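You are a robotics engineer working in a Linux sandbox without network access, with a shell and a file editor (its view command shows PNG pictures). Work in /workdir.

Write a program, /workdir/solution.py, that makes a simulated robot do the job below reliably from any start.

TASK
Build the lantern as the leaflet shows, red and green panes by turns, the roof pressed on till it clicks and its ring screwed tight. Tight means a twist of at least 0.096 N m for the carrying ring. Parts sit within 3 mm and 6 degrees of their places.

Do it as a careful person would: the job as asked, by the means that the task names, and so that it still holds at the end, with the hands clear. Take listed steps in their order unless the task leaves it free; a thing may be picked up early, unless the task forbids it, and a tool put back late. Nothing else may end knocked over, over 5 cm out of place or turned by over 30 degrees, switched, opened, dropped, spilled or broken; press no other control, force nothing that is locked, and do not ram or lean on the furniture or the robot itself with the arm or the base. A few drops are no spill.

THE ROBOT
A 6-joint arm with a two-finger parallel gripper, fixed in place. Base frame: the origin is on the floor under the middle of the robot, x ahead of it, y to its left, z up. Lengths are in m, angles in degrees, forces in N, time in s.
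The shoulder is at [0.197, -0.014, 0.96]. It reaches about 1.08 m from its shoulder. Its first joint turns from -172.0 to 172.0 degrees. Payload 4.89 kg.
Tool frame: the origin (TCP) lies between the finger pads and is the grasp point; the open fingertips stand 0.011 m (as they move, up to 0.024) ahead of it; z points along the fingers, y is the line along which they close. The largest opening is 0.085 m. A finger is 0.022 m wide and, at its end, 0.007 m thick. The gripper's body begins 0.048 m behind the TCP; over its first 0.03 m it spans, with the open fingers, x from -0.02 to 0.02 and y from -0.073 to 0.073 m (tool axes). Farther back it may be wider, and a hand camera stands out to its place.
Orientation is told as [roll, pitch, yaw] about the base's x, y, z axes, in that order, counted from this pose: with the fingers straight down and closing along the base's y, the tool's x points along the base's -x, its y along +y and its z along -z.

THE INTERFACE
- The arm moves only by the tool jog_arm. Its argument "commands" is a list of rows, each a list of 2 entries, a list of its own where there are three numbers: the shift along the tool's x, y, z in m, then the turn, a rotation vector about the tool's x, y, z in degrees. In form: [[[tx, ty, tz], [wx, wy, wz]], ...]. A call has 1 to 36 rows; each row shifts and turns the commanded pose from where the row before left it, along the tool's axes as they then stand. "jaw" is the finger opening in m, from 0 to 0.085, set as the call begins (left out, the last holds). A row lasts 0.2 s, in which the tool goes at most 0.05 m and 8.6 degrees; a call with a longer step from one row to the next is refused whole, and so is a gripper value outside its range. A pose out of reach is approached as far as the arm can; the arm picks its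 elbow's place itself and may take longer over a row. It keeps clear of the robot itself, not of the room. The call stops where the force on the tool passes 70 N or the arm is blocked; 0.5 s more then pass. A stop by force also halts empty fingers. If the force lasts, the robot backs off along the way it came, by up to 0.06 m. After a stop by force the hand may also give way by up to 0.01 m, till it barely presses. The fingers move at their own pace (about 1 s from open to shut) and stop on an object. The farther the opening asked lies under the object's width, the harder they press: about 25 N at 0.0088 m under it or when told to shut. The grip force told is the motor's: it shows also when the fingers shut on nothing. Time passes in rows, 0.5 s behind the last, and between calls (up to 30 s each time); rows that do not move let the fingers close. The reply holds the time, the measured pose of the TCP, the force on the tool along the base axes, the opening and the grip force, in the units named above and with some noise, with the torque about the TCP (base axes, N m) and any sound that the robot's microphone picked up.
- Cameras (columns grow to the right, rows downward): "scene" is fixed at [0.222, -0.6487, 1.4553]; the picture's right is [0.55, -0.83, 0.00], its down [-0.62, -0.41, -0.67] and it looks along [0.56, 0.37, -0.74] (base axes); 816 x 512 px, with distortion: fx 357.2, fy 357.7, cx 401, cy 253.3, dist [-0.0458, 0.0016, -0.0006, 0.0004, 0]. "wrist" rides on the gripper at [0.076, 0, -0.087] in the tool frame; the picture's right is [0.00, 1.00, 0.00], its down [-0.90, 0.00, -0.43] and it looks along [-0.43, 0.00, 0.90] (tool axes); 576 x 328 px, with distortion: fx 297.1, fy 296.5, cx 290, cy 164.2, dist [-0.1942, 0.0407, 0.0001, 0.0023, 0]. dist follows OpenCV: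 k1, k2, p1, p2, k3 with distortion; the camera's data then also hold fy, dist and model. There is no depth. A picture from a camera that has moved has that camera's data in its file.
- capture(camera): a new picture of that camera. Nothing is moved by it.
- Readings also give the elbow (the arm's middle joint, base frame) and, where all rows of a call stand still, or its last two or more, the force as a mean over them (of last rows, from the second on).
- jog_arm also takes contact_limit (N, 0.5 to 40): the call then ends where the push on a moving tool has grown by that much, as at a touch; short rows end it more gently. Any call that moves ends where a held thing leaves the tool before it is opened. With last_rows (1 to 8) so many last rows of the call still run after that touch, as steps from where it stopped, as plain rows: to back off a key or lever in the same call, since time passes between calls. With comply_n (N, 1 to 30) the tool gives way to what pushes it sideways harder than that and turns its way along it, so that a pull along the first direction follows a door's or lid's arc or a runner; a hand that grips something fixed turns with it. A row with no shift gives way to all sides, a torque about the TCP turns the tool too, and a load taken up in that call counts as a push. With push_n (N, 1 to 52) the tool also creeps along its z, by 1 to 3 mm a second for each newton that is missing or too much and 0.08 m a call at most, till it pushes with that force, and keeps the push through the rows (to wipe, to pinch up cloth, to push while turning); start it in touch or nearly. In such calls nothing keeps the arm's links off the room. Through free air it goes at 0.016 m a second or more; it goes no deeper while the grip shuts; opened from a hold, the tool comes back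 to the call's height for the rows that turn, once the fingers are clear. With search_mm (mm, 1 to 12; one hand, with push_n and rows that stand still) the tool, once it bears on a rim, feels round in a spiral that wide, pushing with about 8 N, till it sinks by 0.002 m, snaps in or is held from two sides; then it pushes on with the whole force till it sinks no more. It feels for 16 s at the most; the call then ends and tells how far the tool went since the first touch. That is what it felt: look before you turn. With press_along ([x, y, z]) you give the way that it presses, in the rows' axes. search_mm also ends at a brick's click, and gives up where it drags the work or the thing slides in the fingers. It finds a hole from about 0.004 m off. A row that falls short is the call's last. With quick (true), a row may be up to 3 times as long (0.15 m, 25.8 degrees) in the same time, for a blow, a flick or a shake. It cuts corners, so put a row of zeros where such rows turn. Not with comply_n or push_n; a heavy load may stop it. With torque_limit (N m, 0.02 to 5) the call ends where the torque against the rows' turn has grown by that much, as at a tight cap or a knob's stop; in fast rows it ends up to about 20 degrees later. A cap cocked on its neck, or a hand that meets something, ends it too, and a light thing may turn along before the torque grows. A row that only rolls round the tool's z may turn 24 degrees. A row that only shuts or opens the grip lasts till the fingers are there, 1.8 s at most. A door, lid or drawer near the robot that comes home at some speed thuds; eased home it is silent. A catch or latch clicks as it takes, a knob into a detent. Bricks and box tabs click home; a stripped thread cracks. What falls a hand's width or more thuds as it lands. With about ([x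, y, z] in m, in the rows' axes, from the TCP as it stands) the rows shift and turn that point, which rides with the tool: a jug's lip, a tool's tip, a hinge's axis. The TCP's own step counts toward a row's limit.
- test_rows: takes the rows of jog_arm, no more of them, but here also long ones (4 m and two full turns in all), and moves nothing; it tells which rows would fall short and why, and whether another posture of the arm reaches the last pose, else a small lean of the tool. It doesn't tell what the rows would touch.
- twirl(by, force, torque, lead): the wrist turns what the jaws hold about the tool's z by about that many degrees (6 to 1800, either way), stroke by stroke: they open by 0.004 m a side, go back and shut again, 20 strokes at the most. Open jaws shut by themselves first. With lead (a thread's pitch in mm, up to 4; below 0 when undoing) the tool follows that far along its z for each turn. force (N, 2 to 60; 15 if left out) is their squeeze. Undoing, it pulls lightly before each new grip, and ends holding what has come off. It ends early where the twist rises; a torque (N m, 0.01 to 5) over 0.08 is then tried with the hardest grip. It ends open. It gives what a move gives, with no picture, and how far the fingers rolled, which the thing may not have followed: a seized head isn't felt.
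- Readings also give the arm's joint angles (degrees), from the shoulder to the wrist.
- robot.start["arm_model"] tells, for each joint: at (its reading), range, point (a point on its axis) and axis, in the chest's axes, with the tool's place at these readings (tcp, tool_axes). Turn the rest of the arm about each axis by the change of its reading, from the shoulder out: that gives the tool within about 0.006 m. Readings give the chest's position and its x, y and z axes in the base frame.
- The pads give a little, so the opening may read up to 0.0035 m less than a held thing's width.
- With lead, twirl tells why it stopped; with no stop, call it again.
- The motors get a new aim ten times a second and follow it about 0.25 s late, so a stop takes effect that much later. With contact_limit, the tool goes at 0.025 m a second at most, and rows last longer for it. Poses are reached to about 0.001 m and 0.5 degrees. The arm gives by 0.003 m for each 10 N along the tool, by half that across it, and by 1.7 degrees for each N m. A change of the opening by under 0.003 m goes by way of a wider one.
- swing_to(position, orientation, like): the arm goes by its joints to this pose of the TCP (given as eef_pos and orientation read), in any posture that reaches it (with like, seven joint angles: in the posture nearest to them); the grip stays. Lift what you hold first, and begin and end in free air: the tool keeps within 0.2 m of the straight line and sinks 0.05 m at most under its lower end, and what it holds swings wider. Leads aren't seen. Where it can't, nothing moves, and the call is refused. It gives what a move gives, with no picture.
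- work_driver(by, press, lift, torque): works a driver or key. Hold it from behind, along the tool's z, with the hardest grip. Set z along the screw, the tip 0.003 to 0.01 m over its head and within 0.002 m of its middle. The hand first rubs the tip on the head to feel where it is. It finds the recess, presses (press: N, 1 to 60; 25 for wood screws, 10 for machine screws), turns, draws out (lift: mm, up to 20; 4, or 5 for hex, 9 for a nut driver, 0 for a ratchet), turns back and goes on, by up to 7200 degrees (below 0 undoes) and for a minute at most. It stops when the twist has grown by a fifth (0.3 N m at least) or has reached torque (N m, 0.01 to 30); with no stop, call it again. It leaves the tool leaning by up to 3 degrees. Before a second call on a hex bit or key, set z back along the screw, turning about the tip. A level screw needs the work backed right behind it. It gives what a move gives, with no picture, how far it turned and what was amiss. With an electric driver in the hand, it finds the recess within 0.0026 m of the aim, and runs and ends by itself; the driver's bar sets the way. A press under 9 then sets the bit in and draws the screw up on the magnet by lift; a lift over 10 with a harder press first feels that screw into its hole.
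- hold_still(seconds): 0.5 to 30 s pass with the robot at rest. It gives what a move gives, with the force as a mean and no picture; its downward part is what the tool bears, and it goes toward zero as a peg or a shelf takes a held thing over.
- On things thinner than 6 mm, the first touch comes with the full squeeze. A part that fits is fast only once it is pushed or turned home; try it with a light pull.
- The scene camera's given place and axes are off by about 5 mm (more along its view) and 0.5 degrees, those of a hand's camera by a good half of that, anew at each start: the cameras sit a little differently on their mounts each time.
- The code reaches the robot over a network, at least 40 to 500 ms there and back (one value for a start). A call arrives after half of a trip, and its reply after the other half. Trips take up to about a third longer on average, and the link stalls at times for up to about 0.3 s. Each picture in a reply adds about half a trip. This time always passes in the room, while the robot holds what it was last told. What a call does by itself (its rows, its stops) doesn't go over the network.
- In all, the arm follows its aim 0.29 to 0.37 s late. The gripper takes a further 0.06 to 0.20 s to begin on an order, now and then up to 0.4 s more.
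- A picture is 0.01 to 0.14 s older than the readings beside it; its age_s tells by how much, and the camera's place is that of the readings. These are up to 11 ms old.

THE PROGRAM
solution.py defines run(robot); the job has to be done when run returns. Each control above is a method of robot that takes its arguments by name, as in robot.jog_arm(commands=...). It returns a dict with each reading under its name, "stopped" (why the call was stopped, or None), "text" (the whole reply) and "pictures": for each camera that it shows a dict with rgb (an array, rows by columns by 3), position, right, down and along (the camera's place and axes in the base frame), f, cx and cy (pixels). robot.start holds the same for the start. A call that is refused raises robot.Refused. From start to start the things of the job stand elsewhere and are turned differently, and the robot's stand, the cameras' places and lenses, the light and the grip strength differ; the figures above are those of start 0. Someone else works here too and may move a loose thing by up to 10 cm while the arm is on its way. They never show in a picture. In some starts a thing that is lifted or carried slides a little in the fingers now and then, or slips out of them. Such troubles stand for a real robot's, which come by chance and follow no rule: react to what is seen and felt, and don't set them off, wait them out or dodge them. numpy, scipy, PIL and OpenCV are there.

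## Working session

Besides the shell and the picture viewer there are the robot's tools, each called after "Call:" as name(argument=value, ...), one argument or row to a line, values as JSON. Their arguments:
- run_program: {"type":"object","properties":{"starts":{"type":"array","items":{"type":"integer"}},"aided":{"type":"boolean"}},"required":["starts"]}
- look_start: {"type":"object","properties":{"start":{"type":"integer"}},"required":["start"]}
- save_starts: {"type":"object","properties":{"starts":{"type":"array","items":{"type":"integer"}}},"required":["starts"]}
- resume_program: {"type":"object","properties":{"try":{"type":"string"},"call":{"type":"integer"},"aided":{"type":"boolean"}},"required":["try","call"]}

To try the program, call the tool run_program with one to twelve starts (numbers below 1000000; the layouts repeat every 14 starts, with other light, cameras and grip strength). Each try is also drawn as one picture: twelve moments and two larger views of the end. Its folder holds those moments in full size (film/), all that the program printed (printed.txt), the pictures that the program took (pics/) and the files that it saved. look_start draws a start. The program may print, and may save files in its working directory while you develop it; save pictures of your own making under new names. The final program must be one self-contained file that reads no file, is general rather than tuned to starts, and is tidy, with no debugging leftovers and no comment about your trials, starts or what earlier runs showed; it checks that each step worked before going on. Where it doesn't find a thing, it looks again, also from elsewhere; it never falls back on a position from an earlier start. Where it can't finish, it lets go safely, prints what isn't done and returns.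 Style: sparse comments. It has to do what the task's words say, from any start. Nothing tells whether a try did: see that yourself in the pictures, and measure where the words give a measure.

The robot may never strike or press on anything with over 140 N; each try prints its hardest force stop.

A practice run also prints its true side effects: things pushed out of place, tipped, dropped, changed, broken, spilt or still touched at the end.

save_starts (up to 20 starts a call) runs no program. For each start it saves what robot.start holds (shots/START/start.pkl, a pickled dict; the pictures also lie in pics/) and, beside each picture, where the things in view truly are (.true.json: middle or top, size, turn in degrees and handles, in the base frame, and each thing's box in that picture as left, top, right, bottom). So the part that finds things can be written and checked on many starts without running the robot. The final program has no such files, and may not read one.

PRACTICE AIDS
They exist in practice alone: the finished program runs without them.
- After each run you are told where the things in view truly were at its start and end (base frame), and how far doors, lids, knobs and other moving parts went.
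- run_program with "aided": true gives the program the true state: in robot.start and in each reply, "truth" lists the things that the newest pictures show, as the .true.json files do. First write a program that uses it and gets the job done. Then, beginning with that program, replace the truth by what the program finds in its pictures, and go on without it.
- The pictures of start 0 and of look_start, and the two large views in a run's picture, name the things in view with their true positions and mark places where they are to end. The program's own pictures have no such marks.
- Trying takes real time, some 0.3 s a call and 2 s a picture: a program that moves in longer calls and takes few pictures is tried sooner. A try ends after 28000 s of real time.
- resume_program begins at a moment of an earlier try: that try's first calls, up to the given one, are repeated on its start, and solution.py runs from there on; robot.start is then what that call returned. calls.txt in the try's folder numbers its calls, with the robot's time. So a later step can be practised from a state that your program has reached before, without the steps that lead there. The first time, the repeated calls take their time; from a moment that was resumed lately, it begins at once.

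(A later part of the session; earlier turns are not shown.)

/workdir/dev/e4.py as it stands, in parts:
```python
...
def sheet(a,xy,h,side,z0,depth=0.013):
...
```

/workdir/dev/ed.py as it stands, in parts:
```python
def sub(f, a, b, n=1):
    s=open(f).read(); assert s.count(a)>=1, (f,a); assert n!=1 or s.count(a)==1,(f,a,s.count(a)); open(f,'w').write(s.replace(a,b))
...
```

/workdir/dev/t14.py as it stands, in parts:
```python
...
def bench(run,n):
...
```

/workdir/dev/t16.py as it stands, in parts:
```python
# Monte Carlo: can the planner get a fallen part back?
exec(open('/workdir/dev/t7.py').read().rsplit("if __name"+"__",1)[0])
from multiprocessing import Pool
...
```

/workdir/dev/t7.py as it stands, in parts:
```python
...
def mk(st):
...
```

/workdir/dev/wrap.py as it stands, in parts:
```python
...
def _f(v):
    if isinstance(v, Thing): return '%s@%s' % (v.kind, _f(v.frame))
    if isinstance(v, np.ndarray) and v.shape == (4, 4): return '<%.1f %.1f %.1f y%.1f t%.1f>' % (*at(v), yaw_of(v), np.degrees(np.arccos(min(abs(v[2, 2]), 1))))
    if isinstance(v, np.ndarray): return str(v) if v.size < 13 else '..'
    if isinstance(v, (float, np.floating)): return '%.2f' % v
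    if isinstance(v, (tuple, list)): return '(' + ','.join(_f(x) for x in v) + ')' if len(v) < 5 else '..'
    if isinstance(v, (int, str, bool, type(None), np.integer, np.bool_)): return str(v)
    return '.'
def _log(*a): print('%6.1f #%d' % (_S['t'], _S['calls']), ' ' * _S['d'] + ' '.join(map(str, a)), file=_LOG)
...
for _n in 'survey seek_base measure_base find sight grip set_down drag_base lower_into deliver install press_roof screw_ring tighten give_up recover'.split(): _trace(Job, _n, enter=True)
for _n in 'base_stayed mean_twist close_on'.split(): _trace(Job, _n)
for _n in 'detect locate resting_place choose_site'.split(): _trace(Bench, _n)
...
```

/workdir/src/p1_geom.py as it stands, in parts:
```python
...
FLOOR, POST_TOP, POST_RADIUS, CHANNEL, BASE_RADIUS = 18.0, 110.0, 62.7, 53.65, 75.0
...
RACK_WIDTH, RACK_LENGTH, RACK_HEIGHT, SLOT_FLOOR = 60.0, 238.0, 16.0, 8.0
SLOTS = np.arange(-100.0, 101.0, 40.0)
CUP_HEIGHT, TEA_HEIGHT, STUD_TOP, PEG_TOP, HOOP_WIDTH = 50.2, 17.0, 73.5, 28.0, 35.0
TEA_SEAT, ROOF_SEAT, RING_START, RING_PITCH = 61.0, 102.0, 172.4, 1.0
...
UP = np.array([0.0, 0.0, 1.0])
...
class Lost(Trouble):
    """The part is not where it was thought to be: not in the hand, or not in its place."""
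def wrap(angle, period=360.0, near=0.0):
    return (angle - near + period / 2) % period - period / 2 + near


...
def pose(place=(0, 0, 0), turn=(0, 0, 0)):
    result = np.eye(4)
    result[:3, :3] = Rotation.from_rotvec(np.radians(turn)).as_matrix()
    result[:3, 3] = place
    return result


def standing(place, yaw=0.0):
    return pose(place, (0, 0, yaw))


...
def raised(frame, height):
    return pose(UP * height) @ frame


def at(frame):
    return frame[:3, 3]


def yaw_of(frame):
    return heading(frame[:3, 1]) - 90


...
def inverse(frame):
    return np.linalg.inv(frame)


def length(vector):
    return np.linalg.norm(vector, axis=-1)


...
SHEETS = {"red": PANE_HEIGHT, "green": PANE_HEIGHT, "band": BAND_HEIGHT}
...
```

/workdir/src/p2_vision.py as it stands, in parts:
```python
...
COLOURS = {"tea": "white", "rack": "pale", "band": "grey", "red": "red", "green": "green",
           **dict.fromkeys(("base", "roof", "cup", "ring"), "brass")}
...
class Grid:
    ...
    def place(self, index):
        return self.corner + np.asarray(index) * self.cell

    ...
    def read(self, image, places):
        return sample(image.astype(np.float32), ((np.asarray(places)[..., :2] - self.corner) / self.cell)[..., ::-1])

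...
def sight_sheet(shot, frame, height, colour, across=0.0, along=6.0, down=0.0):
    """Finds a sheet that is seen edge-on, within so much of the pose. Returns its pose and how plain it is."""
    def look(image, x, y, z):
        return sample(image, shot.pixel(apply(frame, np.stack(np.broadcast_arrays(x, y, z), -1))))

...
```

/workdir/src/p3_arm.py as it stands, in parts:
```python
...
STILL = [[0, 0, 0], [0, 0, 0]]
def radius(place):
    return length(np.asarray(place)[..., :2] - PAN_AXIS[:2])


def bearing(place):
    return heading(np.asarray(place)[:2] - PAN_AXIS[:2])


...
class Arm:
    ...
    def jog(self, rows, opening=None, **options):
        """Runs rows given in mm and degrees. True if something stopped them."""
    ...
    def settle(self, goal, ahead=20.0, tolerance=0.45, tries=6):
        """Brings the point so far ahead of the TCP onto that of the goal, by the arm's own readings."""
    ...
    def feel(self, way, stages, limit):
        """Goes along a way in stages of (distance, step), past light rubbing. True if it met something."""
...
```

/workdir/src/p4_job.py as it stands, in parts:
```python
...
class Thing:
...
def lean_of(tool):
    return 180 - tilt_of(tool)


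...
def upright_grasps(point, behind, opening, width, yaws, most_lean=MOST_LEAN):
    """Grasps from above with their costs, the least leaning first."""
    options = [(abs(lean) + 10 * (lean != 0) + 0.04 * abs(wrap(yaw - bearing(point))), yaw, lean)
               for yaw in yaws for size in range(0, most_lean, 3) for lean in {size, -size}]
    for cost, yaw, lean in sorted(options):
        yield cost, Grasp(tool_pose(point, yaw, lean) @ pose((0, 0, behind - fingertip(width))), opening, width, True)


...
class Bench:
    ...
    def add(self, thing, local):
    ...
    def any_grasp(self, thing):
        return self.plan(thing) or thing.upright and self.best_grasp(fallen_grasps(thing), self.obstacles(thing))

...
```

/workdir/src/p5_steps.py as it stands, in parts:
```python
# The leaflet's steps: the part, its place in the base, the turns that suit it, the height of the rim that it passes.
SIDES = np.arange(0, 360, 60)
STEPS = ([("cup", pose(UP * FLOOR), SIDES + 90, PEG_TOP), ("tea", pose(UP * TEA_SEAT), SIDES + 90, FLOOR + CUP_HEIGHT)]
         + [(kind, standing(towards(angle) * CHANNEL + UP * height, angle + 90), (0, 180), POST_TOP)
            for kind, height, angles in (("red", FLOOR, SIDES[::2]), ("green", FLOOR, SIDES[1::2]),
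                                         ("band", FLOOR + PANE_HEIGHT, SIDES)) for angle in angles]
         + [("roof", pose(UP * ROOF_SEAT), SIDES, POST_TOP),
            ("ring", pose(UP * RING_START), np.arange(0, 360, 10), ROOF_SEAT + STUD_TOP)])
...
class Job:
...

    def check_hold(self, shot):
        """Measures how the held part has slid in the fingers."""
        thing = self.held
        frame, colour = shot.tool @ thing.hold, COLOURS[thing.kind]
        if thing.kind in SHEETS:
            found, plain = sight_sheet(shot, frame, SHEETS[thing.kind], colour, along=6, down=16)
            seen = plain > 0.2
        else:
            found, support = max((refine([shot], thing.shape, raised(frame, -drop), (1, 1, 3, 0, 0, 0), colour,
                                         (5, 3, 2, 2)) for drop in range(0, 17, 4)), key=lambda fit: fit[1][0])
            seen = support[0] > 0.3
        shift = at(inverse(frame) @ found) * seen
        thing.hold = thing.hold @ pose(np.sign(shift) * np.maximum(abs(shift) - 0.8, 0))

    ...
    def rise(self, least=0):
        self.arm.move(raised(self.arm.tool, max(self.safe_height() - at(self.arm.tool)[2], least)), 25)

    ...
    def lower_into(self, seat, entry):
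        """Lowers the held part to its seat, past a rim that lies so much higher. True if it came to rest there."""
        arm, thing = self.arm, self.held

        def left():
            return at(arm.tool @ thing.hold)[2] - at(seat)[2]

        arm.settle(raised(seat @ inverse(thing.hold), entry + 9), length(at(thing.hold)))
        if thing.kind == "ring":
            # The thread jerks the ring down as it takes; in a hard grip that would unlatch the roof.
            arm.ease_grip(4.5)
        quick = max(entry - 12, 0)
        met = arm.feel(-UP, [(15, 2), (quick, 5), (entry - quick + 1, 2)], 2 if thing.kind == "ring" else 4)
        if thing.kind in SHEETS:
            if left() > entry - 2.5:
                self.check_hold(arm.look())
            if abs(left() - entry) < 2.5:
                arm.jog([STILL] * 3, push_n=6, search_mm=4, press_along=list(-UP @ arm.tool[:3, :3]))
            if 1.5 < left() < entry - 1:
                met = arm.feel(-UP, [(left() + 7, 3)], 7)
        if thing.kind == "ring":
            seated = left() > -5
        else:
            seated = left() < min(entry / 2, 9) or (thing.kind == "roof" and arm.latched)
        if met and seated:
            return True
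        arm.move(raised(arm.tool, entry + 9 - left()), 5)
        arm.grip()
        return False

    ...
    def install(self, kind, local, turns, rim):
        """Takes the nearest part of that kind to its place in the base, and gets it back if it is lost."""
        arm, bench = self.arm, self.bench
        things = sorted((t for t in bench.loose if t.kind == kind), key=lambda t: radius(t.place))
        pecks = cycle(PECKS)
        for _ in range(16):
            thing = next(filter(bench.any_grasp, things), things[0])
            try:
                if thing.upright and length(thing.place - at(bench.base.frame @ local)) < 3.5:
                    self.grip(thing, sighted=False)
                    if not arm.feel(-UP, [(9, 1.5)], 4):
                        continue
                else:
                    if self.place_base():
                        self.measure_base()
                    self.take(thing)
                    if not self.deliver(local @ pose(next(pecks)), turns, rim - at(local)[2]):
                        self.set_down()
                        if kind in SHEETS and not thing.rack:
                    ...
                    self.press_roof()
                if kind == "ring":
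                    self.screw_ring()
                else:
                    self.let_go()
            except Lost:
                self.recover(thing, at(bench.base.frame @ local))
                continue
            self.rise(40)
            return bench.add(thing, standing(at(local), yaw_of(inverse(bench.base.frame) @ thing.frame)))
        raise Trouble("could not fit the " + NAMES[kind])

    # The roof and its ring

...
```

```bash
cd /workdir && cat src/p4_job.py; cat dev/ed.py
```

```text
# Where each part is gripped: height on the part, how far behind the fingertips, opening to come with, width.
GRIPS = {"cup": (46, 13, 62, 43.6), "tea": (13.5, 5, 56, 38.1), "roof": (58, 5.5, 44, 25.5), "ring": (31, 15, 30, 6),
         "red": (52, 10, 16, 2.9), "green": (52, 10, 16, 2.9), "band": (20, 10, 16, 2.9)}
HOVER, MOST_LEAN, UPRIGHT_COST, LAID_COST = 45, 58, 13, 100
NO_OBSTACLES = np.zeros((0, 4))

# After a grasp that isn't the regular one, the part is set down and gripped anew.
Grasp = namedtuple("Grasp", "tool opening width regular")


class Thing:
    def __init__(self, kind, frame=None, rack=None):
        self.kind, self.rack = kind, rack
        self.frame = np.eye(4) if frame is None else frame
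        self.shape, self.blockers, self.tried = SHAPES[kind], [], []
        self.hold = self.grasp = None

    @property
    def place(self):
        return at(self.frame)

    @property
    def upright(self):
        return tilt_of(self.frame) < 1.5

    def parts(self):
        return placed(self.frame, self.shape)


def backed(tool, distance):
    return tool @ pose((0, 0, -distance))


def lean_of(tool):
    return 180 - tilt_of(tool)


def view_pose(target, distance, yaw, slant):
    """The pose from which the camera looks at the target, at that slant from upright."""
    return tool_pose(target, yaw, slant - 25.4) @ pose(-np.array([76 - 0.429 * distance, 0, 0.903 * distance - 87]))


def upright_grasps(point, behind, opening, width, yaws, most_lean=MOST_LEAN):
    """Grasps from above with their costs, the least leaning first."""
    options = [(abs(lean) + 10 * (lean != 0) + 0.04 * abs(wrap(yaw - bearing(point))), yaw, lean)
               for yaw in yaws for size in range(0, most_lean, 3) for lean in {size, -size}]
    for cost, yaw, lean in sorted(options):
        yield cost, Grasp(tool_pose(point, yaw, lean) @ pose((0, 0, behind - fingertip(width))), opening, width, True)


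def fallen_holds(kind):
    """Ways to hold a fallen part: a point on it, the line along which the fingers close, its width there."""
    x, y, z = np.eye(3)
    height, _, _, width = GRIPS[kind]
    if kind in SHEETS:
        top = SHEETS[kind]
        return ([(x * side + z * level, y, width) for side in (0, -17, 17) for level in (height, top, top + 5.5)]
                + [(y * off + z * level, x, SHEET_WIDTH) for off in (0, -7, 7) for level in (height, top, top / 2, 8)]
                + [(x * side + z * top / 2, z, top) for side in (0, -17, 17)])
    if kind == "ring":
        return [(z * height, y, width)] + [(z * height, towards(angle)[[0, 2, 1]], HOOP_WIDTH)
                                           for angle in (0, -20, 20, -40, 40)]
    others = {"cup": [(54, width), (20.5, STEM_WIDTH)], "tea": [(TEA_HEIGHT, width)]}
    places = [(height, width)] + others.get(kind, [])
    return [(z * level, towards(angle), size) for level, size in places for angle in range(0, 180, 6)]


def low_grasp(point, across, lean, width, floor):
    """The tool's pose for fingers that close on the point along a line, their tips no lower than the floor."""
    down = across * across[2] - UP
    ahead = pose(turn=across * lean)[:3, :3] @ down / length(down)
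    tool = np.eye(4)
    tool[:3, :3] = np.c_[np.cross(across, ahead), across, ahead]
    corner = apply(tool, (11 * np.clip(-4 * tool[2, 0], -1, 1), 0, fingertip(width)))
    inward = apply(tool, (0, 0, fingertip(width) - 10)) - corner
    tool[:3, 3] = point - corner - inward * np.clip((point[2] - floor) / inward[2], 0, 1)
    return raised(tool, max(floor - apply(tool, np.vstack(finger_shape(width)))[:, 2].min(), 0))


def grounded(kind, frame):
    """A pose with the same attitude in which the part lies on the origin."""
    corners = np.vstack(placed(frame, BULK[kind]))
    return pose(-np.r_[corners[:, :2].mean(0), corners[:, 2].min()]) @ frame


def righted(thing, tool):
    """How the part is to rest after this grasp: upright or, if it was upside down, first on its side."""
    if tilt_of(thing.frame) < 135:
        return np.eye(4)
    turns = (pose(turn=tool[:3, 1] * angle) for angle in (90, -90))
    return grounded(thing.kind, min(turns, key=lambda turn: lean_of(turn @ tool)) @ thing.frame)


def fallen_grasps(thing):
    """Grasps with their costs; first come the untried ones from which the hand can right the part."""
    floor, options = np.vstack(placed(thing.frame, BULK[thing.kind]))[:, 2].min(), []
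    for point, line, width in fallen_holds(thing.kind):
        across = thing.frame[:3, :3] @ line
        if abs(across[2]) > np.sin(np.radians(MOST_LEAN)):
            continue
        # A scant hold, aimed beside the sheet, is for one that leans on another.
        scant = thing.kind in SHEETS and (point[1] != 0 or point[2] > SHEETS[thing.kind])
        for side, lean in product((1, -1), range(-55, 56, 5)):
            tool = low_grasp(apply(thing.frame, point), side * across, lean, width, floor)
            hold = inverse(thing.frame) @ tool
            stood = righted(thing, tool) @ hold
            cost = max(lean_of(tool) + 5, lean_of(stood) - 5) + 12 * (width > 10) + 10 * abs(across[2])
            if lean_of(stood) > MOST_LEAN or lowest(stood, hand_balls(width + 10)) < 2:
                cost = LAID_COST + lean_of(tool) + 30 * abs(across[2])
            cost += 30 * scant
            cost += 25 * sum(length(at(tool) - at(old)) < 12 and tool[:3, 2] @ old[:3, 2] > 0.94 for old in thing.tried)
            if lean_of(tool) < MOST_LEAN and (width != STEM_WIDTH or abs(hold[2, 2]) < 0.15):
                options += [(cost + extra, Grasp(tool, width + play, width, False))
                            for extra, play in ((0, 18), (8, 10))]
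    return sorted(options, key=lambda option: option[0])


class Bench:
    """What lies where on the table, and how the hand gets at it."""

    def __init__(self):
        self.table = self.base = None
        self.loose, self.racks, self.built, self.slots = [], [], [], []

    def fit(self, thing, shots, reaches=(10, 7, 5, 3, 2, 2), spread=6.0, least=0.4):
        """Corrects a standing thing's pose if the pictures bear it out."""
        frame, support = refine(shots, thing.shape, thing.frame, (spread, spread, 0, 0, 0, 15 * (thing.kind in PERIOD)),
                                COLOURS[thing.kind], reaches, blockers=thing.blockers)
        if np.sort(support)[-2:].mean() < least:
            return False
        thing.frame = frame
        return True

    def detect(self, thing, shots, others, layer=None, shape=None):
        """Searches the whole table for a standing thing, leaving out what the others cover."""
        grid, parts, before = self.table.grid, [part for other in others for part in other.parts()], thing.frame
        masks = [shot[layer or COLOURS[thing.kind]] * (1 - shot.silhouette(parts, 3)) for shot in shots]
        allowed = self.table.allows(grid.places())
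        yaws = np.arange(0, PERIOD.get(thing.kind, 1), {"rack": 5, "ring": 30}.get(thing.kind, 10))
        for _ in range(4):
            score, thing.frame = search(grid, shots, masks, probes(shape or thing.shape), self.table.z, yaws, allowed)
            if score < 0.35:
                break
            if thing is self.base and not self.racks:
                thing.frame, _ = refine(shots, thing.shape, thing.frame, (10, 10, 10, 0, 0, 20), calibrate=True)
                self.table.z = thing.place[2]
            if self.fit(thing, shots, (8, 5, 3, 2, 2)):
                return True
            allowed &= length(grid.places() - thing.place[:2]) > 30
        thing.frame = before
        return False

    def take_stock(self, shots):
        """Finds every part of the kit; returns the name of the first that it misses."""
        self.table = Table(shots)
        self.base, self.loose, self.racks = Thing("base"), [], []
        if not self.detect(self.base, shots, []):
            return NAMES["base"]
        self.table.chart(shots)
        for kind in ("roof", "cup", "ring", "tea"):
            thing = Thing(kind)
            if not self.detect(thing, shots, [self.base] + self.loose):
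                return NAMES[kind]
            self.loose.append(thing)
        for height in (PANE_HEIGHT, BAND_HEIGHT):
            rack, glass = Thing("rack"), height == PANE_HEIGHT
            rack.blockers = racked_shape(height)
            if not self.detect(rack, shots, self.things(), *(("glass", rack.blockers) if glass else ())):
                return "racks"
            self.racks.append(rack)
            for y in SLOTS:
                frame = rack.frame @ pose((0, y, SLOT_FLOOR))
                self.loose.append(Thing(pane_colour(shots, frame) if glass else "band", frame, rack))
        kinds = [thing.kind for thing in self.loose]
        return None if kinds.count("red") == kinds.count("green") == 3 else "three red and three green panes"

    def refit(self, shots):
        """Fits everything anew, once the camera's mount and the table's height are known."""
        rise, self.table.z = self.base.place[2] - self.table.z, self.base.place[2]
        for thing in self.loose + self.racks:
            thing.frame = raised(thing.frame, rise)
        for thing in self.loose + self.racks:
            before = thing.frame
            if thing.kind not in SHEETS and thing.upright and self.fit(thing, shots):
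                self.carry_along(thing, thing.frame @ inverse(before))

    def carry_along(self, rack, change):
        for sheet in self.loose:
            if sheet.rack is rack:
                sheet.frame = change @ sheet.frame

    def refresh(self, shots, skipped):
        """Corrects the places of the things that stand free; returns those that it saw."""
        seen = []
        for thing in [self.base] + self.loose:
            if thing is not skipped and (thing.kind in SHEETS or not thing.upright or self.fit(thing, shots)
                                         or self.detect(thing, shots, seen)):
                seen.append(thing)
        return seen

    def things(self, *skipped):
        built = [Thing(thing.kind, self.base.frame @ thing.frame) for thing in self.built]
        return [thing for thing in [self.base] + built + self.loose + self.racks if thing not in skipped]

    def locate(self, thing, shots, grid, searched=()):
        return locate(thing.kind, shots, self.table, grid, [(t.kind, t.frame) for t in self.things(thing)], searched)

    def rest(self, thing, frame):
        """Takes over a fallen part's pose: set onto what bears it, a sheet with its foot where it last was."""
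        if thing.kind in SHEETS:
            frame = min((frame, frame @ pose((0, 0, SHEETS[thing.kind]), (180, 0, 0))),
                        key=lambda f: length(at(f)[:2] - thing.place[:2]) - 200 * f[2, 2])
        foot = np.vstack(placed(frame, BULK[thing.kind]))[:, 2].min() - self.table.z
        gap = min((0, SLOT_FLOOR, RACK_HEIGHT) - foot, key=abs)
        thing.frame, thing.rack = raised(frame, gap * (abs(gap) < 4)), None

    def add(self, thing, local):
        self.loose.remove(thing)
        thing.frame = local
        self.built.append(thing)
        if thing.kind == "roof":
            self.base.shape = self.base.shape + thing.parts()
        else:
            self.base.blockers = self.base.blockers + thing.parts()

    def obstacles(self, *skipped):
        parts = [part for thing in self.things(*skipped) for part in placed(thing.frame, BULK[thing.kind])]
        return np.vstack([columns(parts), self.table.leaflet_fence()])

    def best_grasp(self, options, obstacles, limit=np.inf):
        """The cheapest grasp that is within reach and has room."""
        best = None
        for cost, grasp in options:
            if cost >= limit:
                break
            tool, hand = grasp.tool, hand_balls(grasp.opening)
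            if not all(Posture(t).possible for t in (tool, raised(tool, 20), backed(tool, HOVER))):
                continue
            room = min(clearance(backed(tool, distance), hand, obstacles) for distance in (0, HOVER / 2, HOVER))
            room = min(room, clearance(tool, hand_balls(grasp.width), obstacles) + 1.5)
            cost += 0.8 * max(12 - room, 0)
            if room > 1.5 and cost < limit and lowest(tool, hand, arm=True) > self.table.z:
                limit, best = cost, grasp
        return best

    def plan(self, thing, *skipped, limit=np.inf):
        height, behind, opening, width = GRIPS[thing.kind]
        point = apply(thing.frame, UP * height)
        if not thing.upright:
            options = fallen_grasps(thing)
        elif thing.kind in SHEETS or thing.kind == "ring":
            options = upright_grasps(point, behind, opening, width, yaw_of(thing.frame) + np.array([0, 180]))
        else:
            yaws = bearing(point) + np.arange(0, 360, 10 if radius(point) < 980 else 5)
            options = upright_grasps(point, behind, opening, width, yaws)
        return self.best_grasp(options, self.obstacles(thing, *skipped), limit)

    def any_grasp(self, thing):
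        return self.plan(thing) or thing.upright and self.best_grasp(fallen_grasps(thing), self.obstacles(thing))

    def lane(self, grasp):
        """The room that the hand needs for a grasp, as obstacles."""
        balls = np.vstack([all_balls(backed(grasp.tool, d), hand_balls(grasp.opening)) for d in (0, HOVER)])
        return balls[balls[:, 2] - balls[:, 3] < self.table.z + POST_TOP + 10][:, [0, 1, 3, 2]]

    def free_spots(self, size, obstacles, reach=SITE_RADIUS - 12):
        """Places within reach, with how much room each has beyond that radius."""
        places = self.table.grid.places()[::4, ::4].reshape(-1, 2)
        near = (radius(places) > 560) & (radius(places) < reach)
        places = places[near & self.table.allows(places, size + 8)]
        return places, (length(places[:, None] - obstacles[:, :2]) - obstacles[:, 2]).min(1) - size

    def can_rest(self, thing, seat, obstacles, room, limit=UPRIGHT_COST):
        """Whether the hand can put the held part there, and take it again by a grasp that costs less than that."""
        tool, hand = seat @ inverse(thing.hold), hand_balls(thing.grasp.width + 10)
        strays = [0 * UP] if tilt_of(seat) < 1 else [4 * towards(angle) for angle in (0, 120, 240)]
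        return (Posture(tool).possible and Posture(backed(tool, HOVER)).possible
                and min(clearance(t, hand, obstacles) for t in (tool, backed(tool, HOVER))) > room
                and lowest(tool, hand, arm=True) > self.table.z - 4
                and all(self.plan(Thing(thing.kind, pose(stray) @ seat), thing, limit=limit) for stray in strays))

    def empty_slot(self, sheet):
        """A slot for the held sheet from which an upright hand can take it."""
        obstacles = self.obstacles(sheet)
        for slot in sorted(self.slots, key=lambda s: radius(s.place)):
            seat = standing(slot.place, wrap(yaw_of(slot.frame), 180, yaw_of(sheet.frame)))
            empty = all(length(other.place - slot.place) > 20 for other in self.loose if other is not sheet)
            if empty and self.can_rest(sheet, seat, obstacles, 4):
                return Thing(sheet.kind, seat, slot.rack)
        return None

    def resting_place(self, thing, avoid):
        """Where to right a held part for the next grasp; if the hand can't lean that far, where to lay it."""
        obstacles = self.obstacles(thing)
        places, room = self.free_spots(65 if thing.kind == "roof" else 28, np.vstack([obstacles, avoid]))
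        order = np.argsort(length(places - thing.place[:2]) + 8 * np.maximum(60 - room, 0)
                           + 400 * ~self.table.allows(places, 100))
        for rest in [righted(thing, thing.grasp.tool)] + [grounded(thing.kind, thing.frame)] * (not thing.upright):
            rest = standing((0, 0, 0), -yaw_of(rest @ inverse(thing.hold))) @ rest
            tool = rest @ inverse(thing.hold)
            limit = UPRIGHT_COST if tilt_of(rest) < 1 else fallen_grasps(Thing(thing.kind, rest))[0][0] + 30
            if lean_of(tool) > MOST_LEAN + 1 or lowest(tool, hand_balls(thing.grasp.width + 10)) < -4:
                continue
            for k, turn in product(order[room[order] > 12][:900:3], sorted(range(-150, 181, 30), key=abs)):
                seat = standing([*places[k], self.table.z], bearing(places[k]) + turn) @ rest
                if self.can_rest(thing, seat, obstacles, 8, limit):
                    return seat
        return None

    def good_sites(self, places, margin=0):
        """Whether the hand can work on the base, and at the racks, with the base at these places."""
        good = radius(places) < SITE_RADIUS - margin
        for sheet in self.loose:
            good &= sheet.rack is None or length(places[..., :2] - sheet.place[:2]) > 120 + margin
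        return good

    def lanes(self):
        """The room that the hand needs for the parts that the base keeps it from."""
        lanes = [NO_OBSTACLES]
        for thing in self.loose:
            free = thing.rack is None and length((thing.place - self.base.place)[:2]) > CHANNEL
            grasp = free and not self.plan(thing) and self.plan(thing, self.base)
            if grasp:
                lanes.append(self.lane(grasp))
        return np.vstack(lanes)

    def choose_site(self, lanes, *skipped):
        """The base's shortest way out of these lanes or, if there are none, to a good place."""
        obstacles = self.obstacles(self.base, *skipped)
        obstacles = obstacles[length(obstacles[:, :2] - self.base.place[:2]) > 60]
        places, room = self.free_spots(BASE_RADIUS, np.vstack([obstacles, lanes]), 960)
        good = (room > 12) & (self.good_sites(places, 12) | (len(lanes) > 0))
        for goal in sorted(places[good], key=lambda place: length(place - self.base.place[:2])):
            path = np.linspace(self.base.place[:2], goal, 16)
            gaps = length(path[:, None] - obstacles[:, :2]) - obstacles[:, 2] - BASE_RADIUS
            if (gaps >= np.minimum(gaps[0] - 0.5, 8)).all():
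                return path
        raise Trouble("there is no room for the base within reach")

    def must_go_first(self, thing, path):
        """Whether the thing lies in the base's way, or could not be gripped once the base is at its end."""
        before, self.base.frame = self.base.frame, standing([*path[-1], self.table.z], yaw_of(self.base.frame))
        result = length(path - thing.place[:2]).min() < 110 or not self.plan(thing)
        self.base.frame = before
        return result

    def base_grasp(self, way):
        """A grasp on one of the base's posts that stays within reach, if possible the one that leads the way."""
        obstacles = self.obstacles(self.base)
        for angle in sorted(yaw_of(self.base.frame) + np.arange(30, 390, 60), key=lambda a: -towards(a) @ way):
            point = self.base.place + towards(angle) * 61 + UP * 96
            options = ((cost, grasp) for cost, grasp in upright_grasps(point, 12, 34, 17, [angle + 180], 36)
                       if all(Posture(pose(way) @ backed(grasp.tool, d)).possible for d in (0, HOVER)))
            grasp = self.best_grasp(options, obstacles)
            if grasp:
                return grasp
        raise Trouble("there is no way to grip the base")
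def sub(f, a, b, n=1):
    s=open(f).read(); assert s.count(a)>=1, (f,a); assert n!=1 or s.count(a)==1,(f,a,s.count(a)); open(f,'w').write(s.replace(a,b))
p1,p2,p3,p4,p5=['/workdir/src/'+x for x in ('p1_geom.py','p2_vision.py','p3_arm.py','p4_job.py','p5_steps.py')]
```

```bash
cd /workdir && python3 - <<'EOF'
exec(open('dev/ed.py').read())
sub(p5,"search_mm=4","search_mm=3")
sub(p5,'''        if thing.kind == "ring":
            seated = left() > -5
        else:
            seated = left() < min(entry / 2, 9) or (thing.kind == "roof" and arm.latched)
        if met and seated:
''','''        if thing.kind == "ring":
            seated = left() > -5
        else:
            beside = thing.kind in SHEETS and abs(at(inverse(seat) @ arm.tool @ thing.hold)[1]) > 3.2
            seated = (left() < min(entry / 2, 9) and not beside) or (thing.kind == "roof" and arm.latched)
        if met and seated:
''')
sub(p5,'''            try:
                if thing.upright and length(thing.place - at(bench.base.frame @ local)) < 3.5:
                    self.grip''','''            by_touch = thing.upright and length(thing.place - at(bench.base.frame @ local)) < 3.5
            try:
                if by_touch:
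                    self.grip''')
sub(p5,'''            self.rise(40)
            return bench.add(thing, standing(at(local), yaw_of(inverse(bench.base.frame) @ thing.frame)))
''','''            self.rise(40)
            thing.frame = standing(at(bench.base.frame @ local), yaw_of(thing.frame))
            if by_touch or kind not in SHEETS or self.sheet_shows(thing):
                return bench.add(thing)
''')
sub(p5,'''    def check_hold(self, shot):''','''    def sheet_shows(self, sheet):
        """Whether the sheet under the hand is seen to stand in its place."""
        return sight_sheet(self.look(), sheet.frame, SHEETS[sheet.kind], COLOURS[sheet.kind], 2.5, 3)[1] > 0.3

    def check_hold(self, shot):''')
sub(p4,'''    def add(self, thing, local):
        self.loose.remove(thing)
        thing.frame = local
''','''    def add(self, thing):
        self.loose.remove(thing)
        thing.frame = inverse(self.base.frame) @ thing.frame
''')
sub('/workdir/dev/wrap.py',"'base_stayed mean_twist close_on'","'base_stayed mean_twist close_on sheet_shows'")
EOF
cat dev/x_drop.py; cat dev/build.py
```

```text
# deliberate drops, to exercise the recovery
_D = {'done': set(), 'rnd': None, 'bad': []}
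CHANCE = {'cup': 1, 'tea': 1, 'red': .7, 'green': .6, 'band': .6, 'roof': .6, 'ring': 1}
_deliver, _install = Job.deliver, Job.install
def _deliver2(self, local, turns, entry):
    thing, arm = self.held, self.arm
    if _D['rnd'] is None: _D['rnd'] = np.random.default_rng(int(abs(at(self.bench.base.frame)).sum() * 1000) + SEED)
    rnd = _D['rnd']
    if id(thing) not in _D['done']:
        _D['done'].add(id(thing))
        if rnd.random() < CHANCE[thing.kind]:
            way, top = (self.bench.base.place - at(arm.tool)) * (1, 1, 0), self.safe_height() - at(arm.tool)[2]
            if rnd.random() < .7: arm.move(raised(arm.tool, top * rnd.uniform(.15, 1)), 25); phase = 'rise'
            else:
                self.rise(); phase = 'near'
                arm.move(pose(way / length(way) * rnd.uniform(5, max(min(length(way) - 110, 70), 10))) @ arm.tool @ pose(turn=(0, 0, rnd.uniform(-20, 20))))
            arm.holding = False; _log('DROP', thing.kind, phase, _f(arm.tool @ thing.hold))
            arm.jog([STILL] * 3, opening=arm.opening + 10)
            raise Lost('test drop')
    return _deliver(self, local, turns, entry)
def _install2(self, kind, local, turns, rim):
    if kind in ('tea', 'band', 'ring') and any(length(p - at(local)[:2]) < 1 and k == {'tea': 'cup', 'ring': 'roof'}.get(kind, k) for k, p in _D['bad']): return
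    try: _install(self, kind, local, turns, rim); _log('DONE', kind)
    except Trouble as e:
        _log('FAIL', kind, e); _D['bad'].append((kind, at(local)[:2]))
        if self.held: self.give_up(); self.held = None
        t = _D.get('thing')
        if t in self.bench.loose: self.bench.loose.remove(t); t.shape = t.shape; self.bench.racks.append(t) if t.place[2] < 790 else 0
_recover = Job.recover
def _recover2(self, thing, seat=None): _D['thing'] = thing; return _recover(self, thing, seat)
Job.deliver, Job.install, Job.recover = _deliver2, _install2, _recover2
SEED = 3
import glob,sys,os
os.chdir('/workdir')
s=''.join(open(f).read() for f in sorted(glob.glob('src/p*.py')))
if len(sys.argv)>1:
    s+=open('dev/wrap.py').read()
    for f in sys.argv[2:]: s+=open(f).read()
open('solution.py','w').write(s); compile(s,'solution.py','exec'); print(len(s.splitlines()),'lines')
```

```bash
cd /workdir && python3 dev/build.py && cat dev/t7.py | head -40
```

```text
1747 lines
exec(open('/workdir/dev/off.py').read())
class FT:
    z=740.; grid=Grid((620,-370),620,3)
    def allows(s,p,m=6): p=np.asarray(p); return (p[...,0]-p[...,1])/2**.5>s.edge+m
    def leaflet_fence(s): return np.zeros((0,4))
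def mk(st):
    j=Bench(); j.table=FT(); tr=[]
    for n,c,y in truth(st):
        k={'lantern base':'base','lantern roof':'roof','candle cup':'cup','tea light':'tea','pierced band':'band','carrying ring':'ring'}.get(n,n.split()[0])
        if k not in SHAPES: continue
        t=Thing(k,standing([c[0],c[1],748 if k in SHEETS else 740],y))
        if k=='base': j.base=t
        else: j.loose.append(t)
    for ks in (('red','green'),('band',)):
        ss=[t for t in j.loose if t.kind in ks]; r=Thing('rack',standing(np.mean([t.place for t in ss],0)-8*UP,-45)); j.racks.append(r)
        for t in ss: t.rack=r
    j.table.edge=min((t.place[0]-t.place[1])/2**.5 for t in j.loose+[j.base])-60
    return j
def shift(j,t,avoid=NO_OBSTACLES):
    g=j.plan(t)
    if g is None: return f' {t.kind}:NONE'
    t.hold=inverse(g.tool)@t.frame; t.grasp=g
    if t.rack: j.slots.append(copy(t))
    sl=t.kind in SHEETS and j.empty_slot(t)
    if sl: t.frame=sl.frame; return f' {t.kind}:l{lean_of(g.tool):.0f},slot'
    s=j.resting_place(t,avoid)
    if s is None: return f' {t.kind}:NOREST'
    o=f' {t.kind}:l{lean_of(g.tool):.0f},{length(at(s)-t.place):.0f}'; t.frame=s; t.rack=None; return o
def sim(j):
    out=''
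    for a in range(10):
        lanes=j.lanes()
        if j.good_sites(j.base.place) and not len(lanes): break
        small=[t for t in j.loose if t.kind in('cup','tea','ring') and j.plan(t)]; p=j.choose_site(lanes,*small)
        first=[t for t in small if j.must_go_first(t,p)]
        if first: out+=shift(j,min(first,key=lambda t:radius(t.place)),np.vstack([lanes,np.c_[p,np.tile((85,0),(16,1))]])); continue
        g=j.base_grasp(np.r_[p[-1]-p[0],0]); out+=f' {"park" if len(lanes) else "drag"} {length(p[-1]-p[0]):.0f} l{lean_of(g.tool):.0f}'
        j.base.frame=standing([*p[-1],740],yaw_of(j.base.frame))
    else: out+=' LOOP'
    out+=' |'
```

```bash
cd /workdir && cat > dev/t25.py <<'EOF'
# can each part be gripped again at its seat?
src=open('/workdir/dev/t7.py').read(); exec(src[:src.index('def shift')])
for site in ((680,-349),(700,-500),(560,-200)):
  for yaw in (0,17,41):
    j=mk(0); j.loose=[]; j.racks=[]; j.base.frame=standing([*site,740],yaw); out=''
    for kind,local,turns,rim in STEPS:
        t=Thing(kind,j.base.frame@local); j.loose.append(t); g=j.any_grasp(t)
        out+=f' {kind[0]}:'+('NONE' if not g else f'{int(g.regular)}l{lean_of(g.tool):.0f}')
        j.add(t)
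    print(site,round(radius(site)),yaw,out)
EOF
python3 dev/t25.py
```

```text
(680, -349) 711 0  c:NONE t:1l0 r:1l0 r:1l0 r:1l0 g:1l0 g:1l0 g:1l0 b:1l0 b:1l0 b:1l0 b:1l0 b:1l0 b:1l0 r:1l0 r:1l0
(680, -349) 711 17  c:NONE t:1l0 r:1l0 r:1l0 r:1l0 g:1l0 g:1l0 g:1l0 b:1l0 b:1l0 b:1l0 b:1l0 b:1l0 b:1l0 r:1l0 r:1l0
(680, -349) 711 41  c:NONE t:1l0 r:1l0 r:1l0 r:1l0 g:1l0 g:1l0 g:1l0 b:1l0 b:1l0 b:1l0 b:1l0 b:1l0 b:1l0 r:1l0 r:1l0
(700, -500) 812 0  c:NONE t:1l0 r:1l0 r:1l0 r:1l0 g:1l0 g:1l0 g:1l0 b:1l0 b:1l0 b:1l0 b:1l0 b:1l0 b:1l0 r:1l0 r:1l0
(700, -500) 812 17  c:NONE t:1l0 r:1l0 r:1l0 r:1l0 g:1l0 g:1l0 g:1l0 b:1l0 b:1l0 b:1l0 b:1l0 b:1l0 b:1l0 r:1l0 r:1l0
(700, -500) 812 41  c:NONE t:1l0 r:1l0 r:1l0 r:1l0 g:1l0 g:1l0 g:1l0 b:1l0 b:1l0 b:1l0 b:1l0 b:1l0 b:1l0 r:1l0 r:1l0
(560, -200) 539 0  c:NONE t:1l0 r:1l0 r:1l0 r:1l0 g:1l0 g:1l0 g:1l0 b:1l0 b:1l0 b:1l0 b:1l0 b:1l0 b:1l0 r:1l0 r:1l0
(560, -200) 539 17  c:NONE t:1l0 r:1l0 r:1l0 r:1l0 g:1l0 g:1l0 g:1l0 b:1l0 b:1l0 b:1l0 b:1l0 b:1l0 b:1l0 r:1l0 r:1l0
(560, -200) 539 41  c:NONE t:1l0 r:1l0 r:1l0 r:1l0 g:1l0 g:1l0 g:1l0 b:1l0 b:1l0 b:1l0 b:1l0 b:1l0 b:1l0 r:1l0 r:1l0
```

```bash
cd /workdir && python3 - <<'EOF'
exec(open('dev/ed.py').read())
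sub(p5,'''SIDES = np.arange(0, 360, 60)
''','')
sub(p1,'''SLOTS = np.arange(-100.0, 101.0, 40.0)
''','''SLOTS, SIDES = np.arange(-100.0, 101.0, 40.0), np.arange(0, 360, 60)
''')
sub(p4,'''        else:
            yaws = bearing(point)''','''        elif thing.kind == "cup" and length((point - self.base.place)[:2]) < 5:
            # The hand just passes between the posts, with its fingers towards two open sides.
            options = upright_grasps(point, behind, opening, width, yaw_of(self.base.frame) + SIDES + 90, 1)
            skipped += (self.base,)
        else:
            yaws = bearing(point)''')
EOF
python3 dev/build.py; python3 dev/t25.py | cut -c1-60
cat > dev/x_out.py <<'EOF'
# exercises the checks at the seat: parts dropped over their seats, sheets let go beside the channel, doubted sheets
_X = {'done': set(), 'rnd': None}
_lower, _shows = Job.lower_into, Job.sheet_shows
def _lower2(self, seat, entry):
    thing, arm = self.held, self.arm
    if _X['rnd'] is None: _X['rnd'] = np.random.default_rng(int(abs(at(self.bench.base.frame)).sum() * 1000))
    rnd = _X['rnd']
    if id(thing) not in _X['done'] and length((at(seat) - self.bench.base.place)[:2]) < 60:
        _X['done'].add(id(thing)); u = rnd.random()
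        if thing.kind in ('cup', 'tea') and u < .8:
            arm.settle(raised(seat @ inverse(thing.hold), entry + rnd.uniform(3, 20)), length(at(thing.hold)))
            arm.holding = False; _log('DROP', thing.kind, 'over seat', _f(arm.tool @ thing.hold))
            arm.jog([STILL] * 3, opening=arm.opening + 10)
            raise Lost('test drop')
        if thing.kind in SHEETS and u < .2:
            out = (at(seat) - self.bench.base.place) * (1, 1, 0) / CHANNEL
            arm.settle(raised(pose(out * 9) @ seat @ inverse(thing.hold), entry + 9), length(at(thing.hold)))
            arm.feel(-UP, [(entry + 9, 4)], 4)
            _log('DROP', thing.kind, 'beside', _f(arm.tool @ thing.hold))
            return True
    return _lower(self, seat, entry)
def _shows2(self, sheet):
    r = _shows(self, sheet)
    if r and _X['rnd'].random() < .2: _log('SKIP doubt', sheet.kind); return False
    return r
Job.lower_into, Job.sheet_shows = _lower2, _shows2
EOF
python3 dev/build.py dev dev/x_out.py
```

```text
1750 lines
1859 linesTraceback (most recent call last):
  File "/workdir/dev/t25.py", line 7, in <module>
    t=Thing(kind,j.base.frame@local); j.loose.append(t); g=j.any_grasp(t)
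                                                           ~~~~~~~~~~~^^^
  File "src/p4_job.py", line 265, in any_grasp
    return self.plan(thing) or thing.upright and self.best_grasp(fallen_grasps(thing), self.obstacles(thing))
           ~~~~~~~~~^^^^^^^
  File "src/p4_job.py", line 262, in plan
    return self.best_grasp(options, self.obstacles(thing, *skipped), limit)
                                    ~~~~~~~~~~~~~~^^^^^^^^^^^^^^^^^
  File "src/p4_job.py", line 230, in obstacles
    return np.vstack([columns(parts), self.table.leaflet_fence()])
           ~~~~~~~~~^^^^^^^^^^^^^^^^^^^^^^^^^^^^^^^^^^^^^^^^^^^^^^
    return _nx.concatenate(arrs, 0, dtype=dtype, casting=casting)
           ~~~~~~~~~~~~~~~^^^^^^^^^^^^^^^^^^^^^^^^^^^^^^^^^^^^^^^
ValueError: all the input array dimensions except for the concatenation axis must match exactly, but along dimension 1, the array at index 0 has size 0 and the array at index 1 has size 4
```

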